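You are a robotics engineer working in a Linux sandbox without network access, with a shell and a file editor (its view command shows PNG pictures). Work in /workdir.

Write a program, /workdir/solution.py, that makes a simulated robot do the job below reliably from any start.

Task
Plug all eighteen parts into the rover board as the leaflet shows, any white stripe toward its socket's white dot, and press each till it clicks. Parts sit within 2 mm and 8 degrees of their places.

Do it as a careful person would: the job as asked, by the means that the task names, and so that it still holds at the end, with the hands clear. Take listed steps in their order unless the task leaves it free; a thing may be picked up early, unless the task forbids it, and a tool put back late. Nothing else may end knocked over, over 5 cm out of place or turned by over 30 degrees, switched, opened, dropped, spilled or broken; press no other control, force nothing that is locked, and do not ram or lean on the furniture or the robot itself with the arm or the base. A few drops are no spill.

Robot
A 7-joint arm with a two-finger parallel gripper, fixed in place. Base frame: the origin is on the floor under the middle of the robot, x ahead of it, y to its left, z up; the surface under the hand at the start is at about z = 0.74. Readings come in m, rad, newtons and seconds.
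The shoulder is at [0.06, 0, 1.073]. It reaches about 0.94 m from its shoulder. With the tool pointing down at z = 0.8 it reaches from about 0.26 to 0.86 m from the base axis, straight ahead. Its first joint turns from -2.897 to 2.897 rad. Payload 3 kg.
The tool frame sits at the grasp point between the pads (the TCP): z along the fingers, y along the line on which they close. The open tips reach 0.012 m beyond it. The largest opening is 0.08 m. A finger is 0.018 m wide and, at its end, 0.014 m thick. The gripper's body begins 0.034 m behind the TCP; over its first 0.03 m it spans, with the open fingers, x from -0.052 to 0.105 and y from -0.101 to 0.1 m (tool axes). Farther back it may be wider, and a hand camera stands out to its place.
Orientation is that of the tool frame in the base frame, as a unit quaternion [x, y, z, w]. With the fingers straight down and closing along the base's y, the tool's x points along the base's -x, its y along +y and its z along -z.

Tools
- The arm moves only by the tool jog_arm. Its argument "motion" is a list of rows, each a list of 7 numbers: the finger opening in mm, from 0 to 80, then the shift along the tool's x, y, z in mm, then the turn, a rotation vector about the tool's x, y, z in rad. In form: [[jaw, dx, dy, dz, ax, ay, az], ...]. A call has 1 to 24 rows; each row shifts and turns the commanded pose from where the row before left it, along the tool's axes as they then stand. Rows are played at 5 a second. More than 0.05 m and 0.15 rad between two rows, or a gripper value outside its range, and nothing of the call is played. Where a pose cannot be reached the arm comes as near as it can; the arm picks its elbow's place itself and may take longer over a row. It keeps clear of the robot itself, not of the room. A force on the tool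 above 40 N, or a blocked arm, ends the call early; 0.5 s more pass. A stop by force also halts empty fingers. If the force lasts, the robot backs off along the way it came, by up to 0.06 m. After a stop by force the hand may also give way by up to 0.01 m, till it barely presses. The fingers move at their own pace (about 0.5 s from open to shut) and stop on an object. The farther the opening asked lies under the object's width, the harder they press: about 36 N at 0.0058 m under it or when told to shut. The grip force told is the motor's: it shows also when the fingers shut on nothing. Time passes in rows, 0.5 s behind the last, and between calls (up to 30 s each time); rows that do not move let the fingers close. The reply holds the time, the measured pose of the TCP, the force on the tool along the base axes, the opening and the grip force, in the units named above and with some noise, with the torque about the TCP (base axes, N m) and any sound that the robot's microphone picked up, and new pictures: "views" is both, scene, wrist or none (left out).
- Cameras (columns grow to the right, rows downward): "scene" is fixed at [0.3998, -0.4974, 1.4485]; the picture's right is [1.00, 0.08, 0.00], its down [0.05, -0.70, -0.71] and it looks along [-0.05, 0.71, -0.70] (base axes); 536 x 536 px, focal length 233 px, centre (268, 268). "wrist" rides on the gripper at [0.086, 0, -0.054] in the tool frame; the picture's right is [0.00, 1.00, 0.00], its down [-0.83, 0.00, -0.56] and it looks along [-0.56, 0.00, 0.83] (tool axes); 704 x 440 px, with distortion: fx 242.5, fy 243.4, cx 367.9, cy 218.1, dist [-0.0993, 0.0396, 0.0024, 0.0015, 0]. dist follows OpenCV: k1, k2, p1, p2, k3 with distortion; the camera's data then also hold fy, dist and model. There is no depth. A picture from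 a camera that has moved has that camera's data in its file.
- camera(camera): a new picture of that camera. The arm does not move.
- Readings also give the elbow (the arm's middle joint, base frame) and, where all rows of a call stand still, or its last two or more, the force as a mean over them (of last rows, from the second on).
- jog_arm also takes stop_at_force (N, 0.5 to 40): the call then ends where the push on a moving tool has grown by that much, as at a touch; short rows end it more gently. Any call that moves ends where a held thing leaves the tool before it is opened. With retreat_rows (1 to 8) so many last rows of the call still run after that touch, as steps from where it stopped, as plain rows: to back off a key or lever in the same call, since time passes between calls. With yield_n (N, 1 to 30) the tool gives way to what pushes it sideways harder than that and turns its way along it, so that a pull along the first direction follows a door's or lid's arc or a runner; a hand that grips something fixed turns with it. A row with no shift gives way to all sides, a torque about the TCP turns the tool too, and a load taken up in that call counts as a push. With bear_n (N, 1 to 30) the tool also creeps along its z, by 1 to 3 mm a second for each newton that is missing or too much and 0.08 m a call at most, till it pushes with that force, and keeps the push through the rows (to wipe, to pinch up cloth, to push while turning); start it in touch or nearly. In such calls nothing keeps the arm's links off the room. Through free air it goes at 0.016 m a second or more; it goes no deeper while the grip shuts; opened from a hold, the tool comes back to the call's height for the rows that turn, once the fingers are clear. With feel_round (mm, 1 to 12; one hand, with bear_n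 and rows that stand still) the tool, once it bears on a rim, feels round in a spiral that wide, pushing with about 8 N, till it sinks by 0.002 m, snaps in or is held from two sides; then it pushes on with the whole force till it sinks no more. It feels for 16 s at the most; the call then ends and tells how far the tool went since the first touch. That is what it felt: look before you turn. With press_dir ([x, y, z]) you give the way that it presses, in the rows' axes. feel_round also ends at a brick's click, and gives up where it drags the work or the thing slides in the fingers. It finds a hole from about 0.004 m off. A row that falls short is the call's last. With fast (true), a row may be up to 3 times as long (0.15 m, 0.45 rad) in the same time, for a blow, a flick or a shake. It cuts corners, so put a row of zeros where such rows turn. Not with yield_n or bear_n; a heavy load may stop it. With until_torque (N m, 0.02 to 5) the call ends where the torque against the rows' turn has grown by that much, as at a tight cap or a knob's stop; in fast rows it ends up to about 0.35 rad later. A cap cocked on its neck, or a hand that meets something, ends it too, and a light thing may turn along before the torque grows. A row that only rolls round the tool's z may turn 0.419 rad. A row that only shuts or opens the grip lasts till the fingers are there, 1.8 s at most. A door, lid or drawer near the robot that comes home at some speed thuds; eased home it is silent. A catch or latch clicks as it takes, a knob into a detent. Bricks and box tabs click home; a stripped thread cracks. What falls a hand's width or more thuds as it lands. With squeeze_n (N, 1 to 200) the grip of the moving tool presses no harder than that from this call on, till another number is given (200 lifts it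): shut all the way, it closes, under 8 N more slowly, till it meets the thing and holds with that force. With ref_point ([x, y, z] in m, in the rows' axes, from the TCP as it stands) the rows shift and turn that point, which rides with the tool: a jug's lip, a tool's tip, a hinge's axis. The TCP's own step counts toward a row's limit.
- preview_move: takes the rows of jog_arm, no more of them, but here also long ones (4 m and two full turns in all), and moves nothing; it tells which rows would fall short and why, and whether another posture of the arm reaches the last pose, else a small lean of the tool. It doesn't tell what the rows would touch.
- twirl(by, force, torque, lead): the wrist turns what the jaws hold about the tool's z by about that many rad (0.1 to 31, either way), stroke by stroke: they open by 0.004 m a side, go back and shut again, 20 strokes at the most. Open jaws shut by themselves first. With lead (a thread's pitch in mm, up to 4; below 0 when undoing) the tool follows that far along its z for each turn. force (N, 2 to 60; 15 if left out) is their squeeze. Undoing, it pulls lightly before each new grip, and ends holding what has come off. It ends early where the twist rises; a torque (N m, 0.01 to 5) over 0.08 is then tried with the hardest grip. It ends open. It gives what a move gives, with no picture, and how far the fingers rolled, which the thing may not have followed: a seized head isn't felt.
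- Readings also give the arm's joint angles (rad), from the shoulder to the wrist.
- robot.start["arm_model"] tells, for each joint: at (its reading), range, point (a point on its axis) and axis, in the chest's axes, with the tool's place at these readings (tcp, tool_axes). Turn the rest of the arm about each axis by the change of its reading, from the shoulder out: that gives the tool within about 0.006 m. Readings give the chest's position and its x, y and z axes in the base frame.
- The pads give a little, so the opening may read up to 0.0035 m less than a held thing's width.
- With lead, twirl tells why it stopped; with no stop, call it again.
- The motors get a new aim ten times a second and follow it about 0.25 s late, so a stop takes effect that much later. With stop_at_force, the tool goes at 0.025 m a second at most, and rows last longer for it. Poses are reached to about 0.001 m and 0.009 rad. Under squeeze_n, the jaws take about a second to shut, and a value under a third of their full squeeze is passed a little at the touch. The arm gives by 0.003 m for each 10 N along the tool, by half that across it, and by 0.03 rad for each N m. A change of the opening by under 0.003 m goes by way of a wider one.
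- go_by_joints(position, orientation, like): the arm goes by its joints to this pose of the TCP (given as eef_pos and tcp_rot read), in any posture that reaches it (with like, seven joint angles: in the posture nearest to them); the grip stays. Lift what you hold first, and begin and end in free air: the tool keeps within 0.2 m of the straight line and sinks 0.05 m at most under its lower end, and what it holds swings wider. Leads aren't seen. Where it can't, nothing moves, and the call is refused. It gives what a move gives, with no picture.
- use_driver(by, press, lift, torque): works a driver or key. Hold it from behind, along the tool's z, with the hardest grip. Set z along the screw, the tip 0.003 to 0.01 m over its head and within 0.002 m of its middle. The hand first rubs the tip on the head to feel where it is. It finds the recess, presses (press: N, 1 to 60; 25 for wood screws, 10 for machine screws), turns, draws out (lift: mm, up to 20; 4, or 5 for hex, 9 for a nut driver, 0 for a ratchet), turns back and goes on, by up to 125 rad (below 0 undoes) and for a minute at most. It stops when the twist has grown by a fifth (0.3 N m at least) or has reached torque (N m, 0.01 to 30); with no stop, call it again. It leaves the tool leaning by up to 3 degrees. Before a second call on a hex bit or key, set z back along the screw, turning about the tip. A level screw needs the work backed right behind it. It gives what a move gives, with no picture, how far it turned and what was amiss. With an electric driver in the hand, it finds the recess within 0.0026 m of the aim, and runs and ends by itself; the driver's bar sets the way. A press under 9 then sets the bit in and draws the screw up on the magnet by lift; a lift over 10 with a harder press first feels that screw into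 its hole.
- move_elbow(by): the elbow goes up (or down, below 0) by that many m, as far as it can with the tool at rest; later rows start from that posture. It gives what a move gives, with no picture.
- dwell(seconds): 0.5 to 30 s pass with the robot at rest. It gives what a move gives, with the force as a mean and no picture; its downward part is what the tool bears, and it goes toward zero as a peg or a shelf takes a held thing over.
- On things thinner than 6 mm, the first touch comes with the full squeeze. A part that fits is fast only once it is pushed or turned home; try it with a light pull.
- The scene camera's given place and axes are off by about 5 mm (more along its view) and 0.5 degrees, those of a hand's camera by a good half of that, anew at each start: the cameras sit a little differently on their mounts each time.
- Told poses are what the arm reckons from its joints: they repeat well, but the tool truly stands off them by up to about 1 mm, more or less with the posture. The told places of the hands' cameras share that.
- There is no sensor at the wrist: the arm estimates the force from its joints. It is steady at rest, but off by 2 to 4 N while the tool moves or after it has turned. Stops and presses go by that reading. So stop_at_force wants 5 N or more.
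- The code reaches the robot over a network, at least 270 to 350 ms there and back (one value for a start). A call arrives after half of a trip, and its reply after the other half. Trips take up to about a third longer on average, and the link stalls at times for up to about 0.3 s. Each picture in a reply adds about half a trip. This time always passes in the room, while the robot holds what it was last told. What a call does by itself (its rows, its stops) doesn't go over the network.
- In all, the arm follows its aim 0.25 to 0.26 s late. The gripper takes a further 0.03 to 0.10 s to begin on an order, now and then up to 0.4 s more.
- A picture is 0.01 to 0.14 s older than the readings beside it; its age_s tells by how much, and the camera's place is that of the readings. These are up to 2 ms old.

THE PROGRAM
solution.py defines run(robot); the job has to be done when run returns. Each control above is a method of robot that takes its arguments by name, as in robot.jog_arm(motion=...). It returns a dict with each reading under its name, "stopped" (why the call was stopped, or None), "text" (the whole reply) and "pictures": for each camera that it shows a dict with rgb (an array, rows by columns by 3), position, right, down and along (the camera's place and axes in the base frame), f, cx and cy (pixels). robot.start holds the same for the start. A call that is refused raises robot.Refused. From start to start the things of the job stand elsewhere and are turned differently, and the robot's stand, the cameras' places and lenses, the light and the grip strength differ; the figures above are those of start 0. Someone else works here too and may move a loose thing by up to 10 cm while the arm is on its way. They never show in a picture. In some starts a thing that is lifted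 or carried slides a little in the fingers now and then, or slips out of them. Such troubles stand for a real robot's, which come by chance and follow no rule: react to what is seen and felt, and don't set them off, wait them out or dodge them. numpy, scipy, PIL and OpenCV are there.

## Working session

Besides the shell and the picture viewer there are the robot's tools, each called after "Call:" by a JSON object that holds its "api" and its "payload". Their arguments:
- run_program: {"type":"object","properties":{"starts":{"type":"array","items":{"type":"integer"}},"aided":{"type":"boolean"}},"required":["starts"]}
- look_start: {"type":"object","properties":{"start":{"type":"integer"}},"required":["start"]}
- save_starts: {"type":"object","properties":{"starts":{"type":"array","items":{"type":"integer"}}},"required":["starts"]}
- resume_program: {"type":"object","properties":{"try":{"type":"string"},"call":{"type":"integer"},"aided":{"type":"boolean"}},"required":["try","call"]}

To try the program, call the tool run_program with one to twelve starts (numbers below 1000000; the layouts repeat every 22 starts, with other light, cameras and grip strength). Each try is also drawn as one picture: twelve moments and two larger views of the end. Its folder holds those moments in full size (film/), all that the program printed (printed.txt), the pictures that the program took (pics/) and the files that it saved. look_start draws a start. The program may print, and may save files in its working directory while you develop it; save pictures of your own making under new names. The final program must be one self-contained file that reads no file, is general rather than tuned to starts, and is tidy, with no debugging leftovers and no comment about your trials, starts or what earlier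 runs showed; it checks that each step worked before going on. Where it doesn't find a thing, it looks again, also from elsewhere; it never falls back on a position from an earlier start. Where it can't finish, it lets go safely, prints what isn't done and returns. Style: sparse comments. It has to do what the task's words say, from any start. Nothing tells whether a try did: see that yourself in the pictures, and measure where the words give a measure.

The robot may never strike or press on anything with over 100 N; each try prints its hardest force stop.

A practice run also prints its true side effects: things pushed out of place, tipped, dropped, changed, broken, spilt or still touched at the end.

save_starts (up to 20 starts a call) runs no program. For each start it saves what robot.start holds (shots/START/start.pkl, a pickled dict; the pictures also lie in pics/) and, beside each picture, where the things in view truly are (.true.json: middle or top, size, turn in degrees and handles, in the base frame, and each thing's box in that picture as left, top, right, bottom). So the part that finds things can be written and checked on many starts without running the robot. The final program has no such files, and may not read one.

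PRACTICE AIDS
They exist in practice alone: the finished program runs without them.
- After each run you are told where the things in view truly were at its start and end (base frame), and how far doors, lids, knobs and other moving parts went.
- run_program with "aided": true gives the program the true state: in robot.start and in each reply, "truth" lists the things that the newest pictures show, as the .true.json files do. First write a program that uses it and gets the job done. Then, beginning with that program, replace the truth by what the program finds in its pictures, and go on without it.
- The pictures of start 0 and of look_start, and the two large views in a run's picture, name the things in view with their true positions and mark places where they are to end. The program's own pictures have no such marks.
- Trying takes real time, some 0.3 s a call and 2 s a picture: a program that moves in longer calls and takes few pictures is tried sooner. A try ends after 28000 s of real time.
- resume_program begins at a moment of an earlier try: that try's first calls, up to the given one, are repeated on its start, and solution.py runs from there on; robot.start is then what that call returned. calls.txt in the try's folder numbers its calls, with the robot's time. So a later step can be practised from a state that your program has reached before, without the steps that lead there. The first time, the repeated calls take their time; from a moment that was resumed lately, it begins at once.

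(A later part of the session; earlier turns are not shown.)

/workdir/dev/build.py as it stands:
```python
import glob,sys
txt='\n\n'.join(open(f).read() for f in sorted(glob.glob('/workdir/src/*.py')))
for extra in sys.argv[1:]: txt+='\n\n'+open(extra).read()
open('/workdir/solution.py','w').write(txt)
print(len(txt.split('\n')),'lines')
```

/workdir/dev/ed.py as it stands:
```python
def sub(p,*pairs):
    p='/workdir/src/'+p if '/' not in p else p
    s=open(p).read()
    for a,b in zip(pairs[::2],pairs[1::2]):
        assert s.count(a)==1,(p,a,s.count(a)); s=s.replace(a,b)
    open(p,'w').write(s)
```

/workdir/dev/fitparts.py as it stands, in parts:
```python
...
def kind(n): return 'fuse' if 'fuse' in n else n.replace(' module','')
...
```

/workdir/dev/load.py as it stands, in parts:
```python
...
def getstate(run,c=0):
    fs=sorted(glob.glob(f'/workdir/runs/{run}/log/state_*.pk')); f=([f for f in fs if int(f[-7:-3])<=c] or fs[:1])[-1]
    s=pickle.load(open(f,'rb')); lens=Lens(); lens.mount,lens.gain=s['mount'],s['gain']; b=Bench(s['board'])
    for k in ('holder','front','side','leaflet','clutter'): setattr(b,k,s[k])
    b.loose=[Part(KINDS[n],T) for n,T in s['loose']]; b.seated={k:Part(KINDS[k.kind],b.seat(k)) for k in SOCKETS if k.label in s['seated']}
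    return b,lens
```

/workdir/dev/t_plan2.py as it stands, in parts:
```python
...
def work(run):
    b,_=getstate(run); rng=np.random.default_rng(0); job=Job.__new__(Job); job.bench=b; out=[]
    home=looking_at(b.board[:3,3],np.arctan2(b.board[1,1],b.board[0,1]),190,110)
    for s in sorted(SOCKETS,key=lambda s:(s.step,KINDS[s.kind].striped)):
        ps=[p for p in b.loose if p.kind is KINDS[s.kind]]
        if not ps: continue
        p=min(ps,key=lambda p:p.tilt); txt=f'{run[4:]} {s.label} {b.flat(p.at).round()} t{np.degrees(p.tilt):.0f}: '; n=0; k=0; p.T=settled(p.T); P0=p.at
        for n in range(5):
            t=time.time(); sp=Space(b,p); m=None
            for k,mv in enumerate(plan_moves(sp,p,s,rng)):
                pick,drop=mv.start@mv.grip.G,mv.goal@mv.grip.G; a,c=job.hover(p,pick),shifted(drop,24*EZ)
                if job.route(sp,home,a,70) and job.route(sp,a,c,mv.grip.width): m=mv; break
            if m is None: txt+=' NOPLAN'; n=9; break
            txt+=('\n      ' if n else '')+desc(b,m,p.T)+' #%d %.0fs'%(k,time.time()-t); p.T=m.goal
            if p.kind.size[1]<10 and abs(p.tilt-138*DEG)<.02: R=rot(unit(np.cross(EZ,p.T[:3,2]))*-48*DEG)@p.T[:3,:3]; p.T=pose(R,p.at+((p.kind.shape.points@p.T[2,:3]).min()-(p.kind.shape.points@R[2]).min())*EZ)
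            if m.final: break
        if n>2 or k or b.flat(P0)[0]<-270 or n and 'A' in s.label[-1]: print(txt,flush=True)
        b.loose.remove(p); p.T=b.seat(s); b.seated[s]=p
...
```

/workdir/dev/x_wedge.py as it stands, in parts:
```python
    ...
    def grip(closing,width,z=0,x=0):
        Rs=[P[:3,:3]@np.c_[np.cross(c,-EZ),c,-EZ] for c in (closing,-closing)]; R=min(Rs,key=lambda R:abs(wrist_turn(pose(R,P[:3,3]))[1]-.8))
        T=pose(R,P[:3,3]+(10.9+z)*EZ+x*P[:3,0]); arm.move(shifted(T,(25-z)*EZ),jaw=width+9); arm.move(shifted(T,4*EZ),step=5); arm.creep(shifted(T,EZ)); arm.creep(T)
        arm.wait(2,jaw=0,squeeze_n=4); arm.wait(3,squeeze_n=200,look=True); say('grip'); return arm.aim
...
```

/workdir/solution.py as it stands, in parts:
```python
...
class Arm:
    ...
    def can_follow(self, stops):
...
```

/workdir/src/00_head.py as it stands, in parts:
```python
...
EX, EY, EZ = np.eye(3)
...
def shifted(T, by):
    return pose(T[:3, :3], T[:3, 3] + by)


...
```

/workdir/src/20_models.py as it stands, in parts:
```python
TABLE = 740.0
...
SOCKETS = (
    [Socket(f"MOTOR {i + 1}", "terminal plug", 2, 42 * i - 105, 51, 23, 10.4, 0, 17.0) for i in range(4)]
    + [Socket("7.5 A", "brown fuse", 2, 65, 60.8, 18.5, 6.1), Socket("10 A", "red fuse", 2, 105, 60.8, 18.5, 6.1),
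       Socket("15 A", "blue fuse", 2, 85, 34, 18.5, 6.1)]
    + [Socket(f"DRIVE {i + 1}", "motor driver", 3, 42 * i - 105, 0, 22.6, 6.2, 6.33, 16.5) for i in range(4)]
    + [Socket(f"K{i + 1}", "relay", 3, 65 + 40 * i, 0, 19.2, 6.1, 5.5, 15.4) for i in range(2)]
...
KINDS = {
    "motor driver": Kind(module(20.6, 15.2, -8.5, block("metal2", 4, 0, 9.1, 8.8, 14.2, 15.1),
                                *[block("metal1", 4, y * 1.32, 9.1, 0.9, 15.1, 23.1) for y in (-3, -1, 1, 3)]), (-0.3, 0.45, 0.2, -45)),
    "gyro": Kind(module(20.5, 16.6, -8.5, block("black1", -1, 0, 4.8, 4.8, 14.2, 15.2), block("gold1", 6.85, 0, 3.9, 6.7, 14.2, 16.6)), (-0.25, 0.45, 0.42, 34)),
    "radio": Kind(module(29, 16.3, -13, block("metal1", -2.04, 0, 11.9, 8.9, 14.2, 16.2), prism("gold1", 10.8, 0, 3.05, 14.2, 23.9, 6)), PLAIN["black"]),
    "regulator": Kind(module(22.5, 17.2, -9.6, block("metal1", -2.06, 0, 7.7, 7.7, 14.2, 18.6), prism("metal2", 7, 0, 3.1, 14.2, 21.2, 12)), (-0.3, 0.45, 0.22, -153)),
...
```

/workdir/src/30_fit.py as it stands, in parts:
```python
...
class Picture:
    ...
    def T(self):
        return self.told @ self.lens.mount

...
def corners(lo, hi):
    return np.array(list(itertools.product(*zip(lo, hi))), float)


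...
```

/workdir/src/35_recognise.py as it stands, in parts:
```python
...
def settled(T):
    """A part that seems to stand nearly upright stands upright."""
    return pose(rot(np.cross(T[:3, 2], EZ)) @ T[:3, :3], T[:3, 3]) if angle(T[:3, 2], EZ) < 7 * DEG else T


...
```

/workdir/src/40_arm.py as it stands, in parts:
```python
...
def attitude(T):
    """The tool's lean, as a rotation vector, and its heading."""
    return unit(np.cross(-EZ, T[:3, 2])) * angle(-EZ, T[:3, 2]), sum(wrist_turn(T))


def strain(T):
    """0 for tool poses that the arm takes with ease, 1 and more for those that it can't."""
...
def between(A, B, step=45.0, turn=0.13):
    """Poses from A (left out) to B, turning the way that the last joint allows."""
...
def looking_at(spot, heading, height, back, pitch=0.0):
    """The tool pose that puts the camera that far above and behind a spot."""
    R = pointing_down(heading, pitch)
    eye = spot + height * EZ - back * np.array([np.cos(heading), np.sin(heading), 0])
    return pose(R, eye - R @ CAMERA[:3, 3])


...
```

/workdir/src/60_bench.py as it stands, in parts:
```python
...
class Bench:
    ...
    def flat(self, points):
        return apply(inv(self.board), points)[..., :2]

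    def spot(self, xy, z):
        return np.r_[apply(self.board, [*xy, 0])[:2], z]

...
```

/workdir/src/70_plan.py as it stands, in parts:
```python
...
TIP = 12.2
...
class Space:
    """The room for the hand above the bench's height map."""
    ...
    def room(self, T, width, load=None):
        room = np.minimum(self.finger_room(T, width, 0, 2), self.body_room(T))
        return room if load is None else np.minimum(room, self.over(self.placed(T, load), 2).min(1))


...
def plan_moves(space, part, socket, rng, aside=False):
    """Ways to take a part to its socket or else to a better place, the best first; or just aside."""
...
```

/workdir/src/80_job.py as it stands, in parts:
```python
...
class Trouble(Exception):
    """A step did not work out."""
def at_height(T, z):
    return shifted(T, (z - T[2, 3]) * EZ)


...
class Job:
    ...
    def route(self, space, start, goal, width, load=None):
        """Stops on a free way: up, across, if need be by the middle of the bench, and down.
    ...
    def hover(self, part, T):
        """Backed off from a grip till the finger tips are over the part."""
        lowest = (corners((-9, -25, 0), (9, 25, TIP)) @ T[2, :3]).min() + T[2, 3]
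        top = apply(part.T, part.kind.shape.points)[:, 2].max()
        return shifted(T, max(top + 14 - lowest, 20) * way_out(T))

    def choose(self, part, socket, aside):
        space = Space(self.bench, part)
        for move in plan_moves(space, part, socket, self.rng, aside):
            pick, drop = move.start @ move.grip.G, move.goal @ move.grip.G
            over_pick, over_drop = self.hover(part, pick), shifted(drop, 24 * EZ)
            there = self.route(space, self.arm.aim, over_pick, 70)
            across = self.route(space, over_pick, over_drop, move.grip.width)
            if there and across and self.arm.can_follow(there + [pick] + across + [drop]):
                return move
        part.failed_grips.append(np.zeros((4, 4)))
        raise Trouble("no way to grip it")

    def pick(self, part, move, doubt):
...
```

```bash
cd /workdir; sed -n 260,500p src/80_job.py; cat dev/load.py dev/trace.py dev/ev.sh
```

```text
        arm, kind, picture = self.arm, self.part.kind, self.arm.picture
        self.check_hold()
        prior = arm.T @ self.held
        view, axes = Evidence(picture, prior[:3, 3]), self.held[:3, :3].T
        slides = np.array([(0, 0, z, 0, a, 0) for z in np.arange(-4, 12.1, 0.5) for a in np.arange(-30, 31, 3) * DEG])
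        tries = np.array([arm.T @ pose(rot(s[3:]) @ self.held[:3, :3], self.held[:3, 3] + s[:3]) for s in slides])
        best = tries[np.argmax((1, 12, 0) @ view.rough_scores(kind, tries[:, :3, :3], tries[:, :3, 3], 0.5))]
        crops = [Crop(picture, best[:3, 3], kind.shape.radius + 6, step) for step in (0.6, 0.35)]

        def fitted(T, centre, play):
            for crop in crops:
                T, _ = refine([(kind.shape, crop)], T, centre, (0.1, 0.2, 1, 0.003, play, 0.003), axes=axes)
            return misfit(kind.shape, T, crops[1:]), T

        slid, turned = pose(prior[:3, :3], best[:3, 3]), fitted(best, best, 0.03)
        fits = [(*fitted(shifted(prior, z * arm.T[:3, 2]), prior, 0.003), 1) for z in (0, -1.2, 1.2)] + [(*fitted(slid, slid, 0.003), 0.97)]
        if norm(rotvec(inv(prior) @ turned[1])) > 5 * DEG:
            fits.append((*turned, proof))
        self.held = inv(arm.T) @ min(fits, key=lambda f: f[0] / f[2])[1]

    def let_go(self):
        """Open the fingers round the part and back off; it counts as loose."""
        arm, part = self.arm, self.part
        if self.held is not None:
            part.T = arm.T @ self.held
        self.part = self.held = None
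        arm.wait(2, jaw=max(arm.opening, 0.7 * part.kind.size[1]) + 5.4)
        self.rise(norm(self.hover(part, arm.T)[:3, 3] - arm.T[:3, 3]) + 6, look=True)
        self.bench.loose.append(part)

    def set_down(self, goal, measure=True):
        arm, points = self.arm, self.part.kind.shape.points
        ground = apply(goal, points)[:, 2].min()
        self.travel(shifted(goal @ inv(self.held), 24 * EZ), look=True)
        planned = goal @ inv(self.held)
        if measure:
            self.measure_hold(0.95)
        T = goal @ inv(self.held)
        if Space(self.bench).body_room(T[None])[0] < -1 or not measure:
            T = planned
        T = shifted(T, (ground - apply(T @ self.held, points)[:, 2].min()) * EZ)
        self.lower(shifted(T, 4.5 * EZ), EZ, ())
        arm.creep(shifted(T, 4.5 * EZ), 3, stop_at_force=13)
        free = arm.force[2]
        for height in (2.5, 1.2, 0.3, -0.5, -1.2, -2.0, -3.0):
            if not arm.creep(shifted(T, height * EZ), 3, stop_at_force=13) or arm.force[2] - free > 3.5 or arm.T[2, 3] - T[2, 3] > height + 1.6:
                break
        self.part.failed_grips = []
        self.let_go()

    def press(self, goal):
        """Push the part home in small steps, giving way sideways. True if it clicked at the right depth."""
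        arm, clicked, lowest = self.arm, False, -2.2
        for height in (10, 8.5, 7.3):
            if not arm.creep(shifted(goal, height * EZ), 3) or arm.force[2] > 15:
                return False
        free, force = arm.force, np.zeros(3)
        for _ in range(30):
            sideways = (0.3 * (goal[:3, 3] - arm.T[:3, 3]) + 0.1 * force) * (1, 1, 0)
            arm.play([shifted(arm.aim, sideways - (0.6 if clicked else 1.4 if force[2] < 7 else 0.8) * EZ)] * 3)
            self.check_hold()
            force, before, height = arm.force - free, height, arm.T[2, 3] - goal[2, 3]
            if not clicked and ("snap" in arm.reading["text"] or "click" in arm.reading["text"]):
                # the click comes a little short of home
                clicked, lowest = True, (before + height) / 2 - 1.1
            if force[2] > (13 if clicked else 17) or height < lowest:
                break
        for _ in range(6):
            force = arm.force - free
            if force[2] > 2.5:
                arm.play([shifted(arm.aim, force * (0.2, 0.2, 0.28))] * 3)
        return clicked and height < 3.5

    def plug(self, socket, seat):
        arm, bench, kind = self.arm, self.bench, self.part.kind
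        for attempt, offset in enumerate(((0, 0), (2, 0), (-2, 0), (0, 2), (0, -2), (4, 0), (-4, 0))):
            if kind is KINDS["buzzer"] and attempt in (1, 2) and self.turn_buzzer(seat):
                offset = (0, 0)
            picture = self.travel(shifted(seat @ inv(self.held), 18 * EZ), look=True)
            self.measure_hold(0.98 if attempt else 0.9)
            for part in [Part(kind, arm.T @ self.held), *bench.seated.values(), *bench.loose]:
                if norm(part.at - seat[:3, 3]) < 150:
                    picture.hide(part.T, corners(-part.kind.size / 2 - 1, part.kind.size / 2 + 1))
            board, _ = locate_board(picture, bench.board, (0.6, 0.6, 0.3, 0.002, 0.002, 0.003), farthest=150)
            goal = seat @ inv(self.held)
            across = unit(goal[:3, 1] * (1, 1, 0))
            shift = (apply(board, socket.at) - apply(bench.board, socket.at)) * (1, 1, 0) + offset[0] * np.cross(across, -EZ) + offset[1] * across
            goal = shifted(goal, shift)
            space = Space(bench)
            if min(space.body_room(goal[None])[0], space.finger_room(goal[None], self.width)[0]) < -2.5:
                raise Trouble("it sits badly in the fingers")
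            arm.move(shifted(goal, 12 * EZ), step=5)
            if self.press(goal):
                return self.let_go()
            self.rise(12 + goal[2, 3] - arm.T[2, 3])
        raise Trouble("it does not go in")

    def turn_buzzer(self, seat):
        """Take the buzzer's pins to run the other way, if the hand can turn to suit."""
        for turn in (QUARTER_TURN, inv(QUARTER_TURN)):
            goal = seat @ inv(self.held @ turn)
            space = Space(self.bench)
            if (angle(goal[:3, 2], -EZ) < 20 * DEG and strain(goal) < 0.9
                    and min(space.body_room(goal[None])[0], space.finger_room(goal[None], self.width, 2.6)[0]) > -1):
                self.held = self.held @ turn
                return True
        return False

    def is_seated(self, socket, pictures):
        kind, seat = KINDS[socket.kind], self.bench.seat(socket)
        T = polish(kind, pictures, seat, (0.5, 0.38), (0.5, 0.5, 0.7, 0.04, 0.04, 0.04))
        views = [Evidence(q, seat[:3, 3]) for q in pictures]
        fit, reversed_fit = (Part(kind, T @ turn, views).fit for turn in (np.eye(4), HALF_TURN))
        error = untwist(inv(seat) @ T)
        return fit > SURE - 0.1 and (fit > reversed_fit or not kind.striped) and norm(error[:3]) < 2.4 and norm(error[3:]) < 8 * DEG

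    # ------------------------------------------------------------ after trouble

    def get_clear(self):
        """Up into free air, and into an easy posture if the arm is at the end of a joint."""
        arm, bench = self.arm, self.bench
        self.rise(max(TABLE + 70 - arm.T[2, 3], 8))
        if arm.is_twisted or not arm.can_follow([at_height(arm.aim, TABLE + 110), at_height(upright(arm.aim), TABLE + 110)]):
            spot = bench.spot(np.clip(bench.flat(arm.T[:3, 3]), (-180, -200), (250, -90)), TABLE + 170)
            arm.move(at_height(arm.aim, TABLE + 130), pose(arm.aim[:3, :3], spot))
            arm.go_by_joints(pose(pointing_down(attitude(arm.T)[1] + 0.5 * (0.8 - wrist_turn(arm.T)[1])), spot))

    def put_away(self):
        """Set the held part down on a free place: squarely if the hand can, else as it hangs."""
        arm, space, part = self.arm, Space(self.bench), Part(self.part.kind, self.arm.T @ self.held)
        places = [T for _, T in sorted(itertools.islice(resting_places(space, part, self.rng), 600), key=lambda place: place[0])]
        hanging, points = (upright(arm.T) @ self.held)[:3, :3], part.kind.shape.points
        places += [shifted(pose(hanging, T[:3, 3]), ((points @ T[2, :3]).min() - (points @ hanging[2]).min() + 1) * EZ) for T in places]
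        for T in places:
            tool = (T @ inv(self.held))[None]
            if (min(space.body_room(tool)[0], space.finger_room(tool, self.width, 2.6)[0]) > -1 and tool[0, 2, 2] < -0.7
                    and strain(tool[0]) < 0.5 and self.rng.random() < 0.5):
                return self.set_down(T, False)
        raise Trouble("there is no place to put it")

    def recover(self):
        arm, bench = self.arm, self.bench
        for _ in range(4):
            with contextlib.suppress(Trouble, arm.robot.Refused):
                arm.aim = arm.T
                arm.wait()
                if self.held is not None and arm.opening < self.width - 2.5:
                    T = arm.T @ self.held
                    self.part.T, self.held = at_height(T, (BOARD_TOP if bench.is_on_board(T[:3, 3]) else TABLE) + 10), None
                if self.part and self.held is None:
                    self.let_go()
                self.get_clear()
                if self.part:
                    self.put_away()
                return
        raise RuntimeError("the arm can't get free")

    # ------------------------------------------------------------ the whole

    def in_the_way(self, part, socket):
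        """Another loose part that has to go first: one by the socket, or one that hems the part in."""
        bench, others = self.bench, [p for p in self.bench.loose if p is not part and len(p.failed_grips) < 3]
        blocking = [p for p in others if bench.is_on_board(p.at) and norm(p.at - bench.seat(socket)[:3, 3]) < 50]
        blocking += [p for p in others if len(part.failed_grips) > 1 and norm(p.at - part.at) < 45]
        seen = self.inspect(blocking[0].at) if blocking else None
        if seen:
            seen.failed_grips = blocking[0].failed_grips
        return seen

    def fill(self, socket):
        bench, kind, doubted = self.bench, KINDS[socket.kind], None
        for _ in range(14):
            try:
                part = self.seek(kind)
                if part is None:
                    return
                other = self.in_the_way(part, socket)
                part = other or part
                if part not in bench.loose:
                    continue
                move = self.choose(part, next(s for s in [socket] + SOCKETS if KINDS[s.kind] is part.kind), other is not None)
                if not self.pick(part, move, doubted is None or norm(doubted - part.at) > 2):
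                    doubted = part.at
                elif not move.final:
                    self.set_down(move.goal, type(move.grip) is Grips)
                else:
                    self.plug(socket, move.goal)
                    if self.is_seated(socket, [self.arm.picture]) or self.is_seated(socket, self.views(part.at, 3)):
                        bench.loose.remove(part)
                        bench.seated[socket] = Part(kind, bench.seat(socket))
                        return
                    raise Trouble("it is not seated")
            except (Trouble, self.arm.robot.Refused) as trouble:
                print(f"{socket.label}: {trouble}")
                self.recover()

    def check_board(self):
        """Look over the board; what isn't seated after all counts as loose again."""
        bench = self.bench
        pictures = [q for x in (-85, 0, 85) for q in self.views(apply(bench.board, (x, 0, 12)), 2, ((130, 60, 0), (150, 100, 0)))]
        for socket, part in list(bench.seated.items()):
            seen = nearest(pictures, part.at, 3)
            if not (seen and self.is_seated(socket, seen) or self.is_seated(socket, self.views(part.at, 3))):
                print(f"{socket.label}: not seated after all")
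                bench.loose.append(bench.seated.pop(socket))

    def work(self):
        self.survey(self.calibrate())
        for _ in range(3):
            for socket in sorted(SOCKETS, key=lambda s: (s.step, KINDS[s.kind].striped)):
                if socket not in self.bench.seated:
                    self.fill(socket)
            try:
                self.check_board()
            except Trouble:
                self.recover()
            if len(self.bench.seated) == len(SOCKETS):
                break
        board = self.bench.board
        self.travel(looking_at(board[:3, 3], np.arctan2(board[1, 1], board[0, 1]), 190, 110), 80, True)

    def withdraw(self):
        """Leave what is still held on whatever is under it, and take the hand away."""
        arm = self.arm
        arm.aim = arm.T
        if self.part:
            arm.play(between(arm.aim, at_height(arm.aim, TABLE + TIP), 4), stop_at_force=10)
            self.let_go()
        arm.move(at_height(arm.aim, max(arm.T[2, 3], TABLE + 170)), jaw=80)


def run(robot):
    job = Job(robot)
    try:
        job.work()
    except Exception as error:
        print("stopped:", error)
    job.withdraw()
    missing = [s.label for s in SOCKETS if not job.bench or s not in job.bench.seated]
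    print("not done: " + ", ".join(missing) if missing else "all eighteen parts are plugged in")
import os
os.environ['OPENBLAS_NUM_THREADS']='1'
import glob,pickle,time,sys
for _f in sorted(glob.glob('/workdir/src/*.py')): exec(compile(open(_f).read(),_f,'exec'))
np.set_printoptions(precision=2,suppress=True,linewidth=200)
_IO=np.linalg.inv(OPPONENT)
def show(im,k=3,g=0.7,s=110):
    rgb=np.clip(im@_IO.T*s/255,0,1)**g*255
    return cv2.resize(rgb.astype(np.uint8)[...,::-1],None,fx=k,fy=k,interpolation=cv2.INTER_CUBIC)
def overlay(m,k=3):
    im=show(m.crop.image,k); f=m.shape.shade[m.shape.render(m.T,m.crop.focal*k,m.crop.size*k)]
    e=np.zeros(f.shape,bool); e[1:]|=f[1:]!=f[:-1]; e[:,1:]|=f[:,1:]!=f[:,:-1]
    im[e]=(im[e]*0.45+np.array([0,255,255])*0.55).astype(np.uint8); return im
def grid(ims,cols):
    ims=list(ims); h=max(i.shape[0] for i in ims); w=max(i.shape[1] for i in ims)
    ims=[cv2.copyMakeBorder(i,0,h-i.shape[0],0,w-i.shape[1],0) for i in ims]
    while len(ims)%cols: ims.append(ims[0]*0)
    return np.vstack([np.hstack(ims[i:i+cols]) for i in range(0,len(ims),cols)])
def readlog(run): return [o for o in pickle.load(open(f'/workdir/runs/{run}/log.pkl','rb')) if 'wrist' in o['pictures']]
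def calls(run): return sorted(int(f[-8:-4]) for f in glob.glob(f'/workdir/runs/{run}/log/[0-9]*.pkl'))
def reading(run,c):
    o=pickle.load(open(f'/workdir/runs/{run}/log/{c:04d}.pkl','rb')); o['pictures']['wrist']['rgb']=cv2.imdecode(o['pictures']['wrist']['rgb'],1); return o
def getstate(run,c=0):
    fs=sorted(glob.glob(f'/workdir/runs/{run}/log/state_*.pk')); f=([f for f in fs if int(f[-7:-3])<=c] or fs[:1])[-1]
    s=pickle.load(open(f,'rb')); lens=Lens(); lens.mount,lens.gain=s['mount'],s['gain']; b=Bench(s['board'])
    for k in ('holder','front','side','leaflet','clutter'): setattr(b,k,s[k])
    b.loose=[Part(KINDS[n],T) for n,T in s['loose']]; b.seated={k:Part(KINDS[k.kind],b.seat(k)) for k in SOCKETS if k.label in s['seated']}
    return b,lens
# ---- dev tracer
import pickle,time,os,sys,traceback
np.set_printoptions(precision=1,suppress=True,linewidth=200)
NAME={v:k for k,v in KINDS.items()}; LOG=[]; J=[]; T0=time.time(); _IO=np.linalg.inv(OPPONENT)
def say(*a):
    arm=J[0].arm; print('[%d %ds r%d]'%(CALLS[0],arm.reading['time'],time.time()-T0),*a,flush=True)
CALLS=[0]; os.makedirs('log',exist_ok=True)
def d6(T): return untwist(T)*[1,1,1,57.3,57.3,57.3]
def wrap(cls,name,before=None,after=None):
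    f=getattr(cls,name)
    def g(self,*a,**k):
        c=before(self,*a,**k) if before else None
        r=f(self,*a,**k)
        if after: after(self,r,c,*a,**k)
        return r
    setattr(cls,name,g)
def overlay(shape,T,q,half=24,k=2):
    c=Crop(q,T[:3,3],half,.3); rgb=np.clip(c.image@_IO.T*110/255,0,1)**.7*255; im=cv2.resize(rgb.astype(np.uint8)[...,::-1],None,fx=k,fy=k,interpolation=cv2.INTER_CUBIC)
    f=shape.shade[shape.render(c.inverse@T,c.focal*k,c.size*k)]; e=np.zeros(f.shape,bool); e[1:]|=f[1:]!=f[:-1]; e[:,1:]|=f[:,1:]!=f[:,:-1]
    im[e]=(im[e]*0.55+np.array([0,255,255])*0.45).astype(np.uint8); return im
def snap(tag,kind,T,pics):
    os.makedirs('ov',exist_ok=True); cv2.imwrite('ov/%04d_%s.jpg'%(CALLS[0],tag),np.hstack([overlay(kind.shape,T,q) for q in pics]))
def fl(T): b=J[0].bench; return np.r_[b.flat(T[:3,3]),T[2,3]-TABLE]
def truth(p):
    ts=[t for t in J[0].arm.reading.get('truth',[]) if t['name'].replace(' module','')==NAME[p.kind]]
    if not ts: return ''
    t=min(ts,key=lambda t:norm(np.array(t['centre'])*1000-p.at)); return 'truth d%s tilt %d'%((np.array(t['centre'])*1000-p.at)@J[0].bench.board[:3,:3],t['tilt'])
def dp(p): return '%s %s tilt %.0f fit %.2f'%(NAME[p.kind],fl(p.T).round(),p.tilt/DEG,p.fit)
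def _note(s,r,c,reading):
    if J:
        CALLS[0]+=1
        if CALLS[0]==1700: raise RuntimeError('too long')
        if 'wrist' in reading['pictures']:
            o=dict(reading,call=CALLS[0],pictures={'wrist':dict(reading['pictures']['wrist'],rgb=cv2.imencode('.png',reading['pictures']['wrist']['rgb'])[1])}); s.picture.call=CALLS[0]
            os.makedirs('log',exist_ok=True); pickle.dump(o,open('log/%04d.pkl'%CALLS[0],'wb'))
        extra=[l for l in reading['text'].split('\n') if 'heard' in l and 'snap' not in l or 'reach' in l or 'left' in l]
        if reading['stopped'] or extra: say('   !',(reading['stopped'] or '')[:60],[e[:150] for e in extra],fl(s.T) if J[0].bench else '',s.force,np.array(reading['joint angles']))
        TR.append((s.T[2,3],s.force.copy(),'snap' in reading['text'],s.T[:3,3].copy()))
TR=[]
wrap(Arm,'note',after=_note)
def _cf(s,r,c,stops):
    CALLS[0]+=1
    if not r: say('   preview no')
wrap(Arm,'can_follow',after=_cf)
def state(s):
    b=s.bench; pickle.dump(dict({k:getattr(b,k) for k in ('board','holder','front','side','leaflet','clutter')},mount=s.arm.lens.mount,gain=s.arm.lens.gain,loose=[(NAME[p.kind],p.T) for p in b.loose],seated=[k.label for k in b.seated]),open('log/state_%04d.pk'%CALLS[0],'wb'))
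wrap(Job,'__init__',after=lambda s,r,c,robot:J.append(s))
wrap(Job,'calibrate',after=lambda s,r,c:say('calibrated',len(r),s.bench.board[:3,3],d6(s.arm.lens.mount)))
wrap(Job,'survey',after=lambda s,r,c,*a,**k:say('survey',len(s.bench.loose),'holder',fl(s.bench.holder).round() if s.bench.holder is not None else None,s.bench.front[0],s.bench.side[0],s.bench.leaflet[0],'; '.join(dp(p) for p in s.bench.loose if p.tilt>.15 or p.fit<.45),'MISSING',collections.Counter(k.kind for k in SOCKETS if k not in s.bench.seated)-collections.Counter(NAME[p.kind] for p in s.bench.loose)))
wrap(Job,'fill',before=lambda s,k:(state(s),say('====',k.label)))
def _ins(s,r,c,spot):
    say(' inspect',fl(pose(p=spot)).round(),dp(r)+' '+truth(r) if r else 'NOTHING',len(s.bench.loose))
    if r: snap('see',r.kind,r.T,r.pictures)
wrap(Job,'inspect',after=_ins)
def _ch(s,m,c,part,socket,aside):
    Tp,Tg=m.start@m.grip.G,m.goal@m.grip.G; d=np.degrees
    say(' plan %s c%.1f ax%s slant %.0f pick %.0f%s goal %.0f%s lv%d hold %.2f -> %s tilt %.0f'%('PLUG' if m.final else 'move' if type(m.grip) is Grips else 'pinch',m.cost,'xy'[int(abs(m.grip.G[1,1])>.5)],d(m.grip.slant),d(angle(Tp[:3,2],-EZ)),'c' if Tp[2,0]<-.05 else '',d(angle(Tg[:3,2],-EZ)),'c' if Tg[2,0]<-.05 else '',m.grip.level,type(m.grip)(m.grip.kind,m.grip.G[None],0,0,0,0).hold()[0][0],fl(m.goal).round(),d(angle(m.goal[:3,2],EZ))),'levelled' if m.start is not part.T else '')
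wrap(Job,'choose',after=_ch)
wrap(Job,'pick',after=lambda s,r,c,p,m,d:say(' picked','w %.1f/%.1f'%(s.arm.opening,m.grip.width)) if r else (say(' DOUBT'),snap('doubt',p.kind,p.T,[s.arm.picture])))
def _mh(s,r,c,*a):
    say(' hold fit',np.r_[s.held[:3,3]-c[:3,3],rotvec(s.held@inv(c))*57.3],'w %.1f'%s.arm.opening,truth(Part(s.part.kind,s.arm.T@s.held))); snap('hold',s.part.kind,s.arm.T@s.held,[s.arm.picture])
wrap(Job,'measure_hold',before=lambda s,*a:s.held.copy(),after=_mh)
def _pr(s,r,c,goal):
    t=TR[c:]; f0=t[min(2,len(t)-1)][1]
    say(' press',r,' '.join('%.1f/%.0f%s'%(z-goal[2,3],f[2]-f0[2],'*' if sn else '') for z,f,sn,_ in t[2:]),'xy',((s.arm.T[:3,3]-goal[:3,3])@goal[:3,:3])[:2])
wrap(Job,'press',before=lambda s,g:len(TR),after=_pr)
wrap(Job,'let_go',before=lambda s:say(' let go',' '.join('%.1f/%.0f'%(z-TABLE,f[2]) for z,f,_,_ in TR[-5:])) if s.held is None or abs(fl(s.arm.T@s.held)[:2]).max()>110 else 0)
def _is(s,r,c,k,pics):
    e=d6(inv(s.bench.seat(k))@POL[0])
    if not r or len(pics)==1 or norm(e[:3])>1.6 or norm(e[3:])>5: say(' seated',k.label,r,len(pics),e,truth(Part(KINDS[k.kind],s.bench.seat(k))))
    if not r: snap('seat',KINDS[k.kind],POL[0],pics)
POL=[0]; _polish=polish
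def polish(*a,**k): POL[0]=_polish(*a,**k); return POL[0]
def _hr(s,r,c,q,spot):
    if r: say(' holder rise',r)
wrap(Bench,'holder_rise',after=_hr)
wrap(Arm,'go_by_joints',before=lambda s,T:say(' GO BY JOINTS',s.reading['joint angles']))
wrap(Job,'put_away',before=lambda s:say(' PUT AWAY'))
def _end(s):
    import resource; say('end rss',resource.getrusage(0).ru_maxrss//1024,'cpu',round(time.process_time()))
    if s.bench:
        state(s); print('final',' | '.join('%s %s'%(k.label,truth(Part(KINDS[k.kind],s.bench.seat(k)))[7:]) for k in SOCKETS))
wrap(Job,'withdraw',before=_end)
_work=Job.work
def work(s):
    try: _work(s)
    except Exception: traceback.print_exc(file=sys.stdout); raise
Job.work=work
wrap(Job,'is_seated',after=_is)
#!/bin/bash
# unusual events of a run
for r in "$@"; do echo "#### $r"; grep -a -v "====\|press True\|seated .* True\|preview no\|hold fit\|picked\|let go\|plan PLUG c[0-2]\| inspect .*fit\|^final\|calibrated" /workdir/runs/$r/printed.txt | sed 's/the force on the tool changed by as much a/touch/; s/stopped in row/row/' | cut -c1-${W:-170}; done
```

```bash
cd /workdir/dev; cat > t_r2.py <<'E'
from load import *
b,_=getstate('018_start2'); rng=np.random.default_rng(0); job=Job.__new__(Job); job.bench=b
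home=looking_at(b.board[:3,3],np.arctan2(b.board[1,1],b.board[0,1]),190,110)
p=min(b.loose,key=lambda p:b.flat(p.at)[0]); print(p.kind.name if hasattr(p.kind,'name') else '',b.flat(p.at),p.at,np.degrees(p.tilt))
s=[s for s in SOCKETS if KINDS[s.kind] is p.kind][0]; p.T=settled(p.T)
sp=Space(b,p); mvs=list(plan_moves(sp,p,s,rng))
for mv in mvs[:25:4]:
    pick=mv.start@mv.grip.G; a=job.hover(p,pick)
    print(type(mv.grip).__name__,round(mv.cost,1),'z',pick[:3,2].round(2),'head',np.degrees(attitude(pick)[1]).round(),'strain',strain(pick).round(2),strain(a).round(2),'room',sp.room(a[None],70).round(),sp.room(a[None],mv.grip.width+10).round())
mv=mvs[0]; pick=mv.start@mv.grip.G; goal=job.hover(p,pick); start=home; width=70
tips=corners((-9, -width / 2 - 14, 0), (9, width / 2 + 14, TIP))
z = max(max(T[2, 3], TABLE + 44 - (tips @ T[2, :3]).min()) for T in (start, goal))
for lift, detour in ((0, 0), (12, 0), (28, 0), (10, 0.4), (50, 0), (10, 1), (80, 0), (40, 0.4), (40, 1), (120, 1)):
    hub = b.spot((0.3 * b.flat(start[:3, 3] + goal[:3, 3])[0], -160), z + lift)
    ends = [at_height(T, z + lift) for T in (start, goal)]
    turns = [shifted(T, detour * (hub - T[:3, 3])) for T in ends]
    stops = [ends[0], turns[0], *(map(upright, turns)), turns[1], ends[1]]
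    print(lift,detour,[(sp.room(np.array([a]+between(a,c,12,.08)),width).min().round(),strain(np.array([a]+between(a,c,12,.08))).max().round(2)) for a,c in zip(stops,stops[1:])])
E
python3 t_r2.py 2>&1 | sed 's/np.float[0-9]*//g'
```

```text
 [-345.23 -105.6 ] [195.29 795.77 751.64] 6.774068801032709
Pinches 12.6 z [-0.08  0.43 -0.9 ] head 100.0 strain 0.0 0.0 room [36.] [36.]
Pinches 12.7 z [-0.08  0.43 -0.9 ] head 100.0 strain 0.0 0.0 room [36.] [36.]
Pinches 12.9 z [-0.08  0.43 -0.9 ] head 100.0 strain 0.0 0.0 room [36.] [36.]
Pinches 12.9 z [-0.08  0.43 -0.9 ] head 100.0 strain 0.0 0.0 room [36.] [36.]
Pinches 13.0 z [-0.08  0.43 -0.9 ] head 100.0 strain 0.0 0.0 room [36.] [36.]
Pinches 13.0 z [-0.08  0.43 -0.9 ] head 100.0 strain 0.0 0.0 room [36.] [36.]
Pinches 13.0 z [-0.33  0.28 -0.9 ] head 140.0 strain 0.08 0.0 room [17.] [36.]
0 0 [((123.0), (-0.0)), ((123.0), (-0.0)), ((-710.0), (1.15)), ((-710.0), (1.15)), ((142.0), (0.0))]
12 0 [((135.0), (-0.0)), ((135.0), (-0.0)), ((-698.0), (1.17)), ((-698.0), (1.17)), ((154.0), (0.0))]
28 0 [((151.0), (-0.0)), ((151.0), (-0.0)), ((-682.0), (1.23)), ((-682.0), (1.23)), ((170.0), (0.0))]
10 0.4 [((125.0), (-0.0)), ((133.0), (-0.0)), ((133.0), (0.0)), ((152.0), (0.0)), ((131.0), (0.0))]
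50 0 [((173.0), (-0.0)), ((173.0), (-0.0)), ((-660.0), (1.32)), ((-660.0), (1.32)), ((192.0), (0.0))]
10 1 [((125.0), (-0.0)), ((127.0), (-0.0)), ((127.0), (0.0)), ((142.0), (0.0)), ((124.0), (0.0))]
80 0 [((203.0), (-0.0)), ((203.0), (-0.0)), ((-630.0), (1.51)), ((-630.0), (1.51)), ((222.0), (0.0))]
40 0.4 [((155.0), (-0.0)), ((163.0), (-0.0)), ((163.0), (0.0)), ((182.0), (0.0)), ((161.0), (0.0))]
40 1 [((155.0), (-0.0)), ((157.0), (-0.0)), ((157.0), (0.0)), ((172.0), (0.0)), ((154.0), (0.0))]
120 1 [((235.0), (-0.0)), ((237.0), (-0.0)), ((237.0), (0.0)), ((252.0), (0.0)), ((234.0), (0.0))]
```

```bash
cd /workdir/dev; cat >> t_r2.py <<'E'
for mv in mvs[:25:3]:
    pick,drop=mv.start@mv.grip.G,mv.goal@mv.grip.G; a,c=job.hover(p,pick),shifted(drop,24*EZ)
    print(bool(job.route(sp,home,a,70)),bool(job.route(sp,a,c,mv.grip.width)),b.flat(mv.goal[:3,3]))
E
python3 t_r2.py 2>&1 | tail -9; python3 t_plan2.py 018_start2
```

```text
True True [-205. -233.]
True True [-247.  -95.]
True True [-148. -110.]
True True [  62. -236.]
True True [ -37. -140.]
True True [-205. -104.]
True True [-190.  -83.]
True True [-187. -179.]
True True [  44. -191.]
start2 7.5 A [-111. -174.] t179: move c5.5 axx sl160 pick 21 goal 22 hold 0.67 -> [-187. -239.] z16 t138 #0 7s
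      PLUG c3.9 axx sl35 pick 55 goal 35 hold 0.31 -> [65. 61.] z33 t0 #0 0s
start2 MOTOR 3 [-323. -165.] t1: PLUG c0.1 axy sl5 pick 5 goal 5 hold 0.76 -> [-21.  51.] z34 t0 #0 0s
start2 MOTOR 4 [-279.  -57.] t2: PLUG c0.2 axy sl10 pick 10 goal 10 hold 0.78 -> [21. 51.] z34 t0 #0 0s
start2 DRIVE 4 [-345. -106.] t7:  NOPLAN
```

```bash
cd /workdir/dev; sed -i 's/^sp=Space(b,p)/b.loose=[p]; sp=Space(b,p)/' t_r2.py; python3 t_r2.py 2>&1 | sed 's/np.float[0-9]*//g'
```

```text
 [-345.23 -105.6 ] [195.29 795.77 751.64] 6.774068801032709
Grips 4.3 z [ 0.05  0.71 -0.71] head 266.0 strain 0.82 0.82 room [36.] [36.]
Grips 4.6 z [ 0.05  0.71 -0.71] head 266.0 strain 0.82 0.82 room [36.] [36.]
Grips 4.6 z [ 0.05  0.71 -0.71] head 266.0 strain 0.82 0.82 room [36.] [36.]
Grips 4.7 z [ 0.05  0.71 -0.71] head 266.0 strain 0.82 0.82 room [36.] [36.]
Grips 5.0 z [ 0.05  0.71 -0.71] head 266.0 strain 0.82 0.82 room [36.] [36.]
Grips 5.1 z [ 0.05  0.71 -0.71] head 266.0 strain 0.82 0.82 room [36.] [36.]
Grips 5.2 z [ 0.05  0.71 -0.71] head 266.0 strain 0.82 0.82 room [36.] [36.]
0 0 [((123.0), (-0.0)), ((123.0), (-0.0)), ((-710.0), (1.06)), ((-713.0), (1.06)), ((142.0), (0.82))]
12 0 [((135.0), (-0.0)), ((135.0), (-0.0)), ((-698.0), (1.09)), ((-701.0), (1.09)), ((154.0), (0.82))]
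28 0 [((151.0), (-0.0)), ((151.0), (-0.0)), ((-682.0), (1.14)), ((-685.0), (1.14)), ((170.0), (0.82))]
10 0.4 [((125.0), (-0.0)), ((133.0), (-0.0)), ((125.0), (0.39)), ((143.0), (1.15)), ((143.0), (1.15))]
50 0 [((173.0), (-0.0)), ((173.0), (-0.0)), ((-660.0), (1.24)), ((-663.0), (1.24)), ((192.0), (0.82))]
10 1 [((125.0), (-0.0)), ((140.0), (-0.0)), ((140.0), (0.59)), ((143.0), (1.72)), ((143.0), (1.72))]
80 0 [((203.0), (-0.0)), ((203.0), (-0.0)), ((-630.0), (1.42)), ((-633.0), (1.42)), ((222.0), (0.79))]
40 0.4 [((155.0), (-0.0)), ((163.0), (-0.0)), ((155.0), (0.39)), ((173.0), (1.15)), ((173.0), (1.15))]
40 1 [((155.0), (-0.0)), ((170.0), (-0.0)), ((170.0), (0.59)), ((173.0), (1.72)), ((173.0), (1.72))]
120 1 [((235.0), (-0.0)), ((250.0), (-0.0)), ((250.0), (0.59)), ((253.0), (1.72)), ((253.0), (1.72))]
False False [-142. -203.]
False False [  71. -233.]
False False [ 200. -140.]
False False [ 239. -107.]
False False [ 326. -122.]
False False [ 116. -179.]
False False [ 173. -134.]
False False [ 281. -182.]
False False [ 233. -107.]
```

```bash
cd /workdir/dev; cat > /tmp/e.py <<'E'
import sys; sys.path.insert(0,'/workdir/dev')
from ed import sub
sub('80_job.py','''        for move in plan_moves(space, part, socket, self.rng, aside):
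            pick, drop = move.start @ move.grip.G, move.goal @ move.grip.G
            over_pick, over_drop = self.hover(part, pick), shifted(drop, 24 * EZ)
            there = self.route(space, self.arm.aim, over_pick, 70)
            across = self.route(space, over_pick, over_drop, move.grip.width)
            if there and across and self.arm.can_follow(there + [pick] + across + [drop]):
                return move
        part.failed_grips.append(np.zeros((4, 4)))
        raise Trouble("no way to grip it")
''','''        for _ in range(4):
            refused = []
            for move in plan_moves(space, part, socket, self.rng, aside):
                pick, drop = move.start @ move.grip.G, move.goal @ move.grip.G
                over_pick, over_drop = self.hover(part, pick), shifted(drop, 24 * EZ)
                there = self.route(space, self.arm.aim, over_pick, 70)
                across = there and self.route(space, over_pick, over_drop, move.grip.width)
                if across and self.arm.can_follow(there + [pick] + across + [drop]):
                    return move
                refused.append(pick)
            part.failed_grips += 2 * refused[:1] or [np.zeros((4, 4))]
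            if not refused:
                break
        raise Trouble("no way to grip it")
''')
sub('/workdir/dev/t_plan2.py','''            t=time.time(); sp=Space(b,p); m=None
            for k,mv in enumerate(plan_moves(sp,p,s,rng)):
                pick,drop=mv.start@mv.grip.G,mv.goal@mv.grip.G; a,c=job.hover(p,pick),shifted(drop,24*EZ)
                if job.route(sp,home,a,70) and job.route(sp,a,c,mv.grip.width): m=mv; break
''','''            t=time.time(); p.failed_grips=[]; job.rng=rng; job.arm=type('A',(),dict(aim=home,can_follow=lambda s,x:True))()
            try: m=job.choose(p,s,False)
            except Trouble: m=None
            k=max(k,len(p.failed_grips))
''')
E
python3 /tmp/e.py; python3 t_plan2.py 018_start2; python3 build.py trace.py; cd ..; python3 -c "import ast;ast.parse(open('solution.py').read())"
```

```text
start2 7.5 A [-111. -174.] t179: move c5.5 axx sl160 pick 21 goal 22 hold 0.67 -> [-187. -239.] z16 t138 #0 10s
      PLUG c3.9 axx sl35 pick 55 goal 35 hold 0.31 -> [65. 61.] z33 t0 #0 0s
start2 MOTOR 3 [-323. -165.] t1: PLUG c0.1 axy sl5 pick 5 goal 5 hold 0.76 -> [-21.  51.] z34 t0 #0 0s
start2 MOTOR 4 [-279.  -57.] t2: PLUG c0.2 axy sl10 pick 10 goal 10 hold 0.78 -> [21. 51.] z34 t0 #0 0s
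start2 DRIVE 4 [-345. -106.] t7: pinch c12.8 axy sl26 pick 26 goal 26 hold 1.00 -> [-229.  -98.] z12 t0 #4 24s
      PLUG c0.0 axy sl0 pick 0 goal 0 hold 0.58 -> [21.  0.] z35 t0 #4 0s
1909 lines
```

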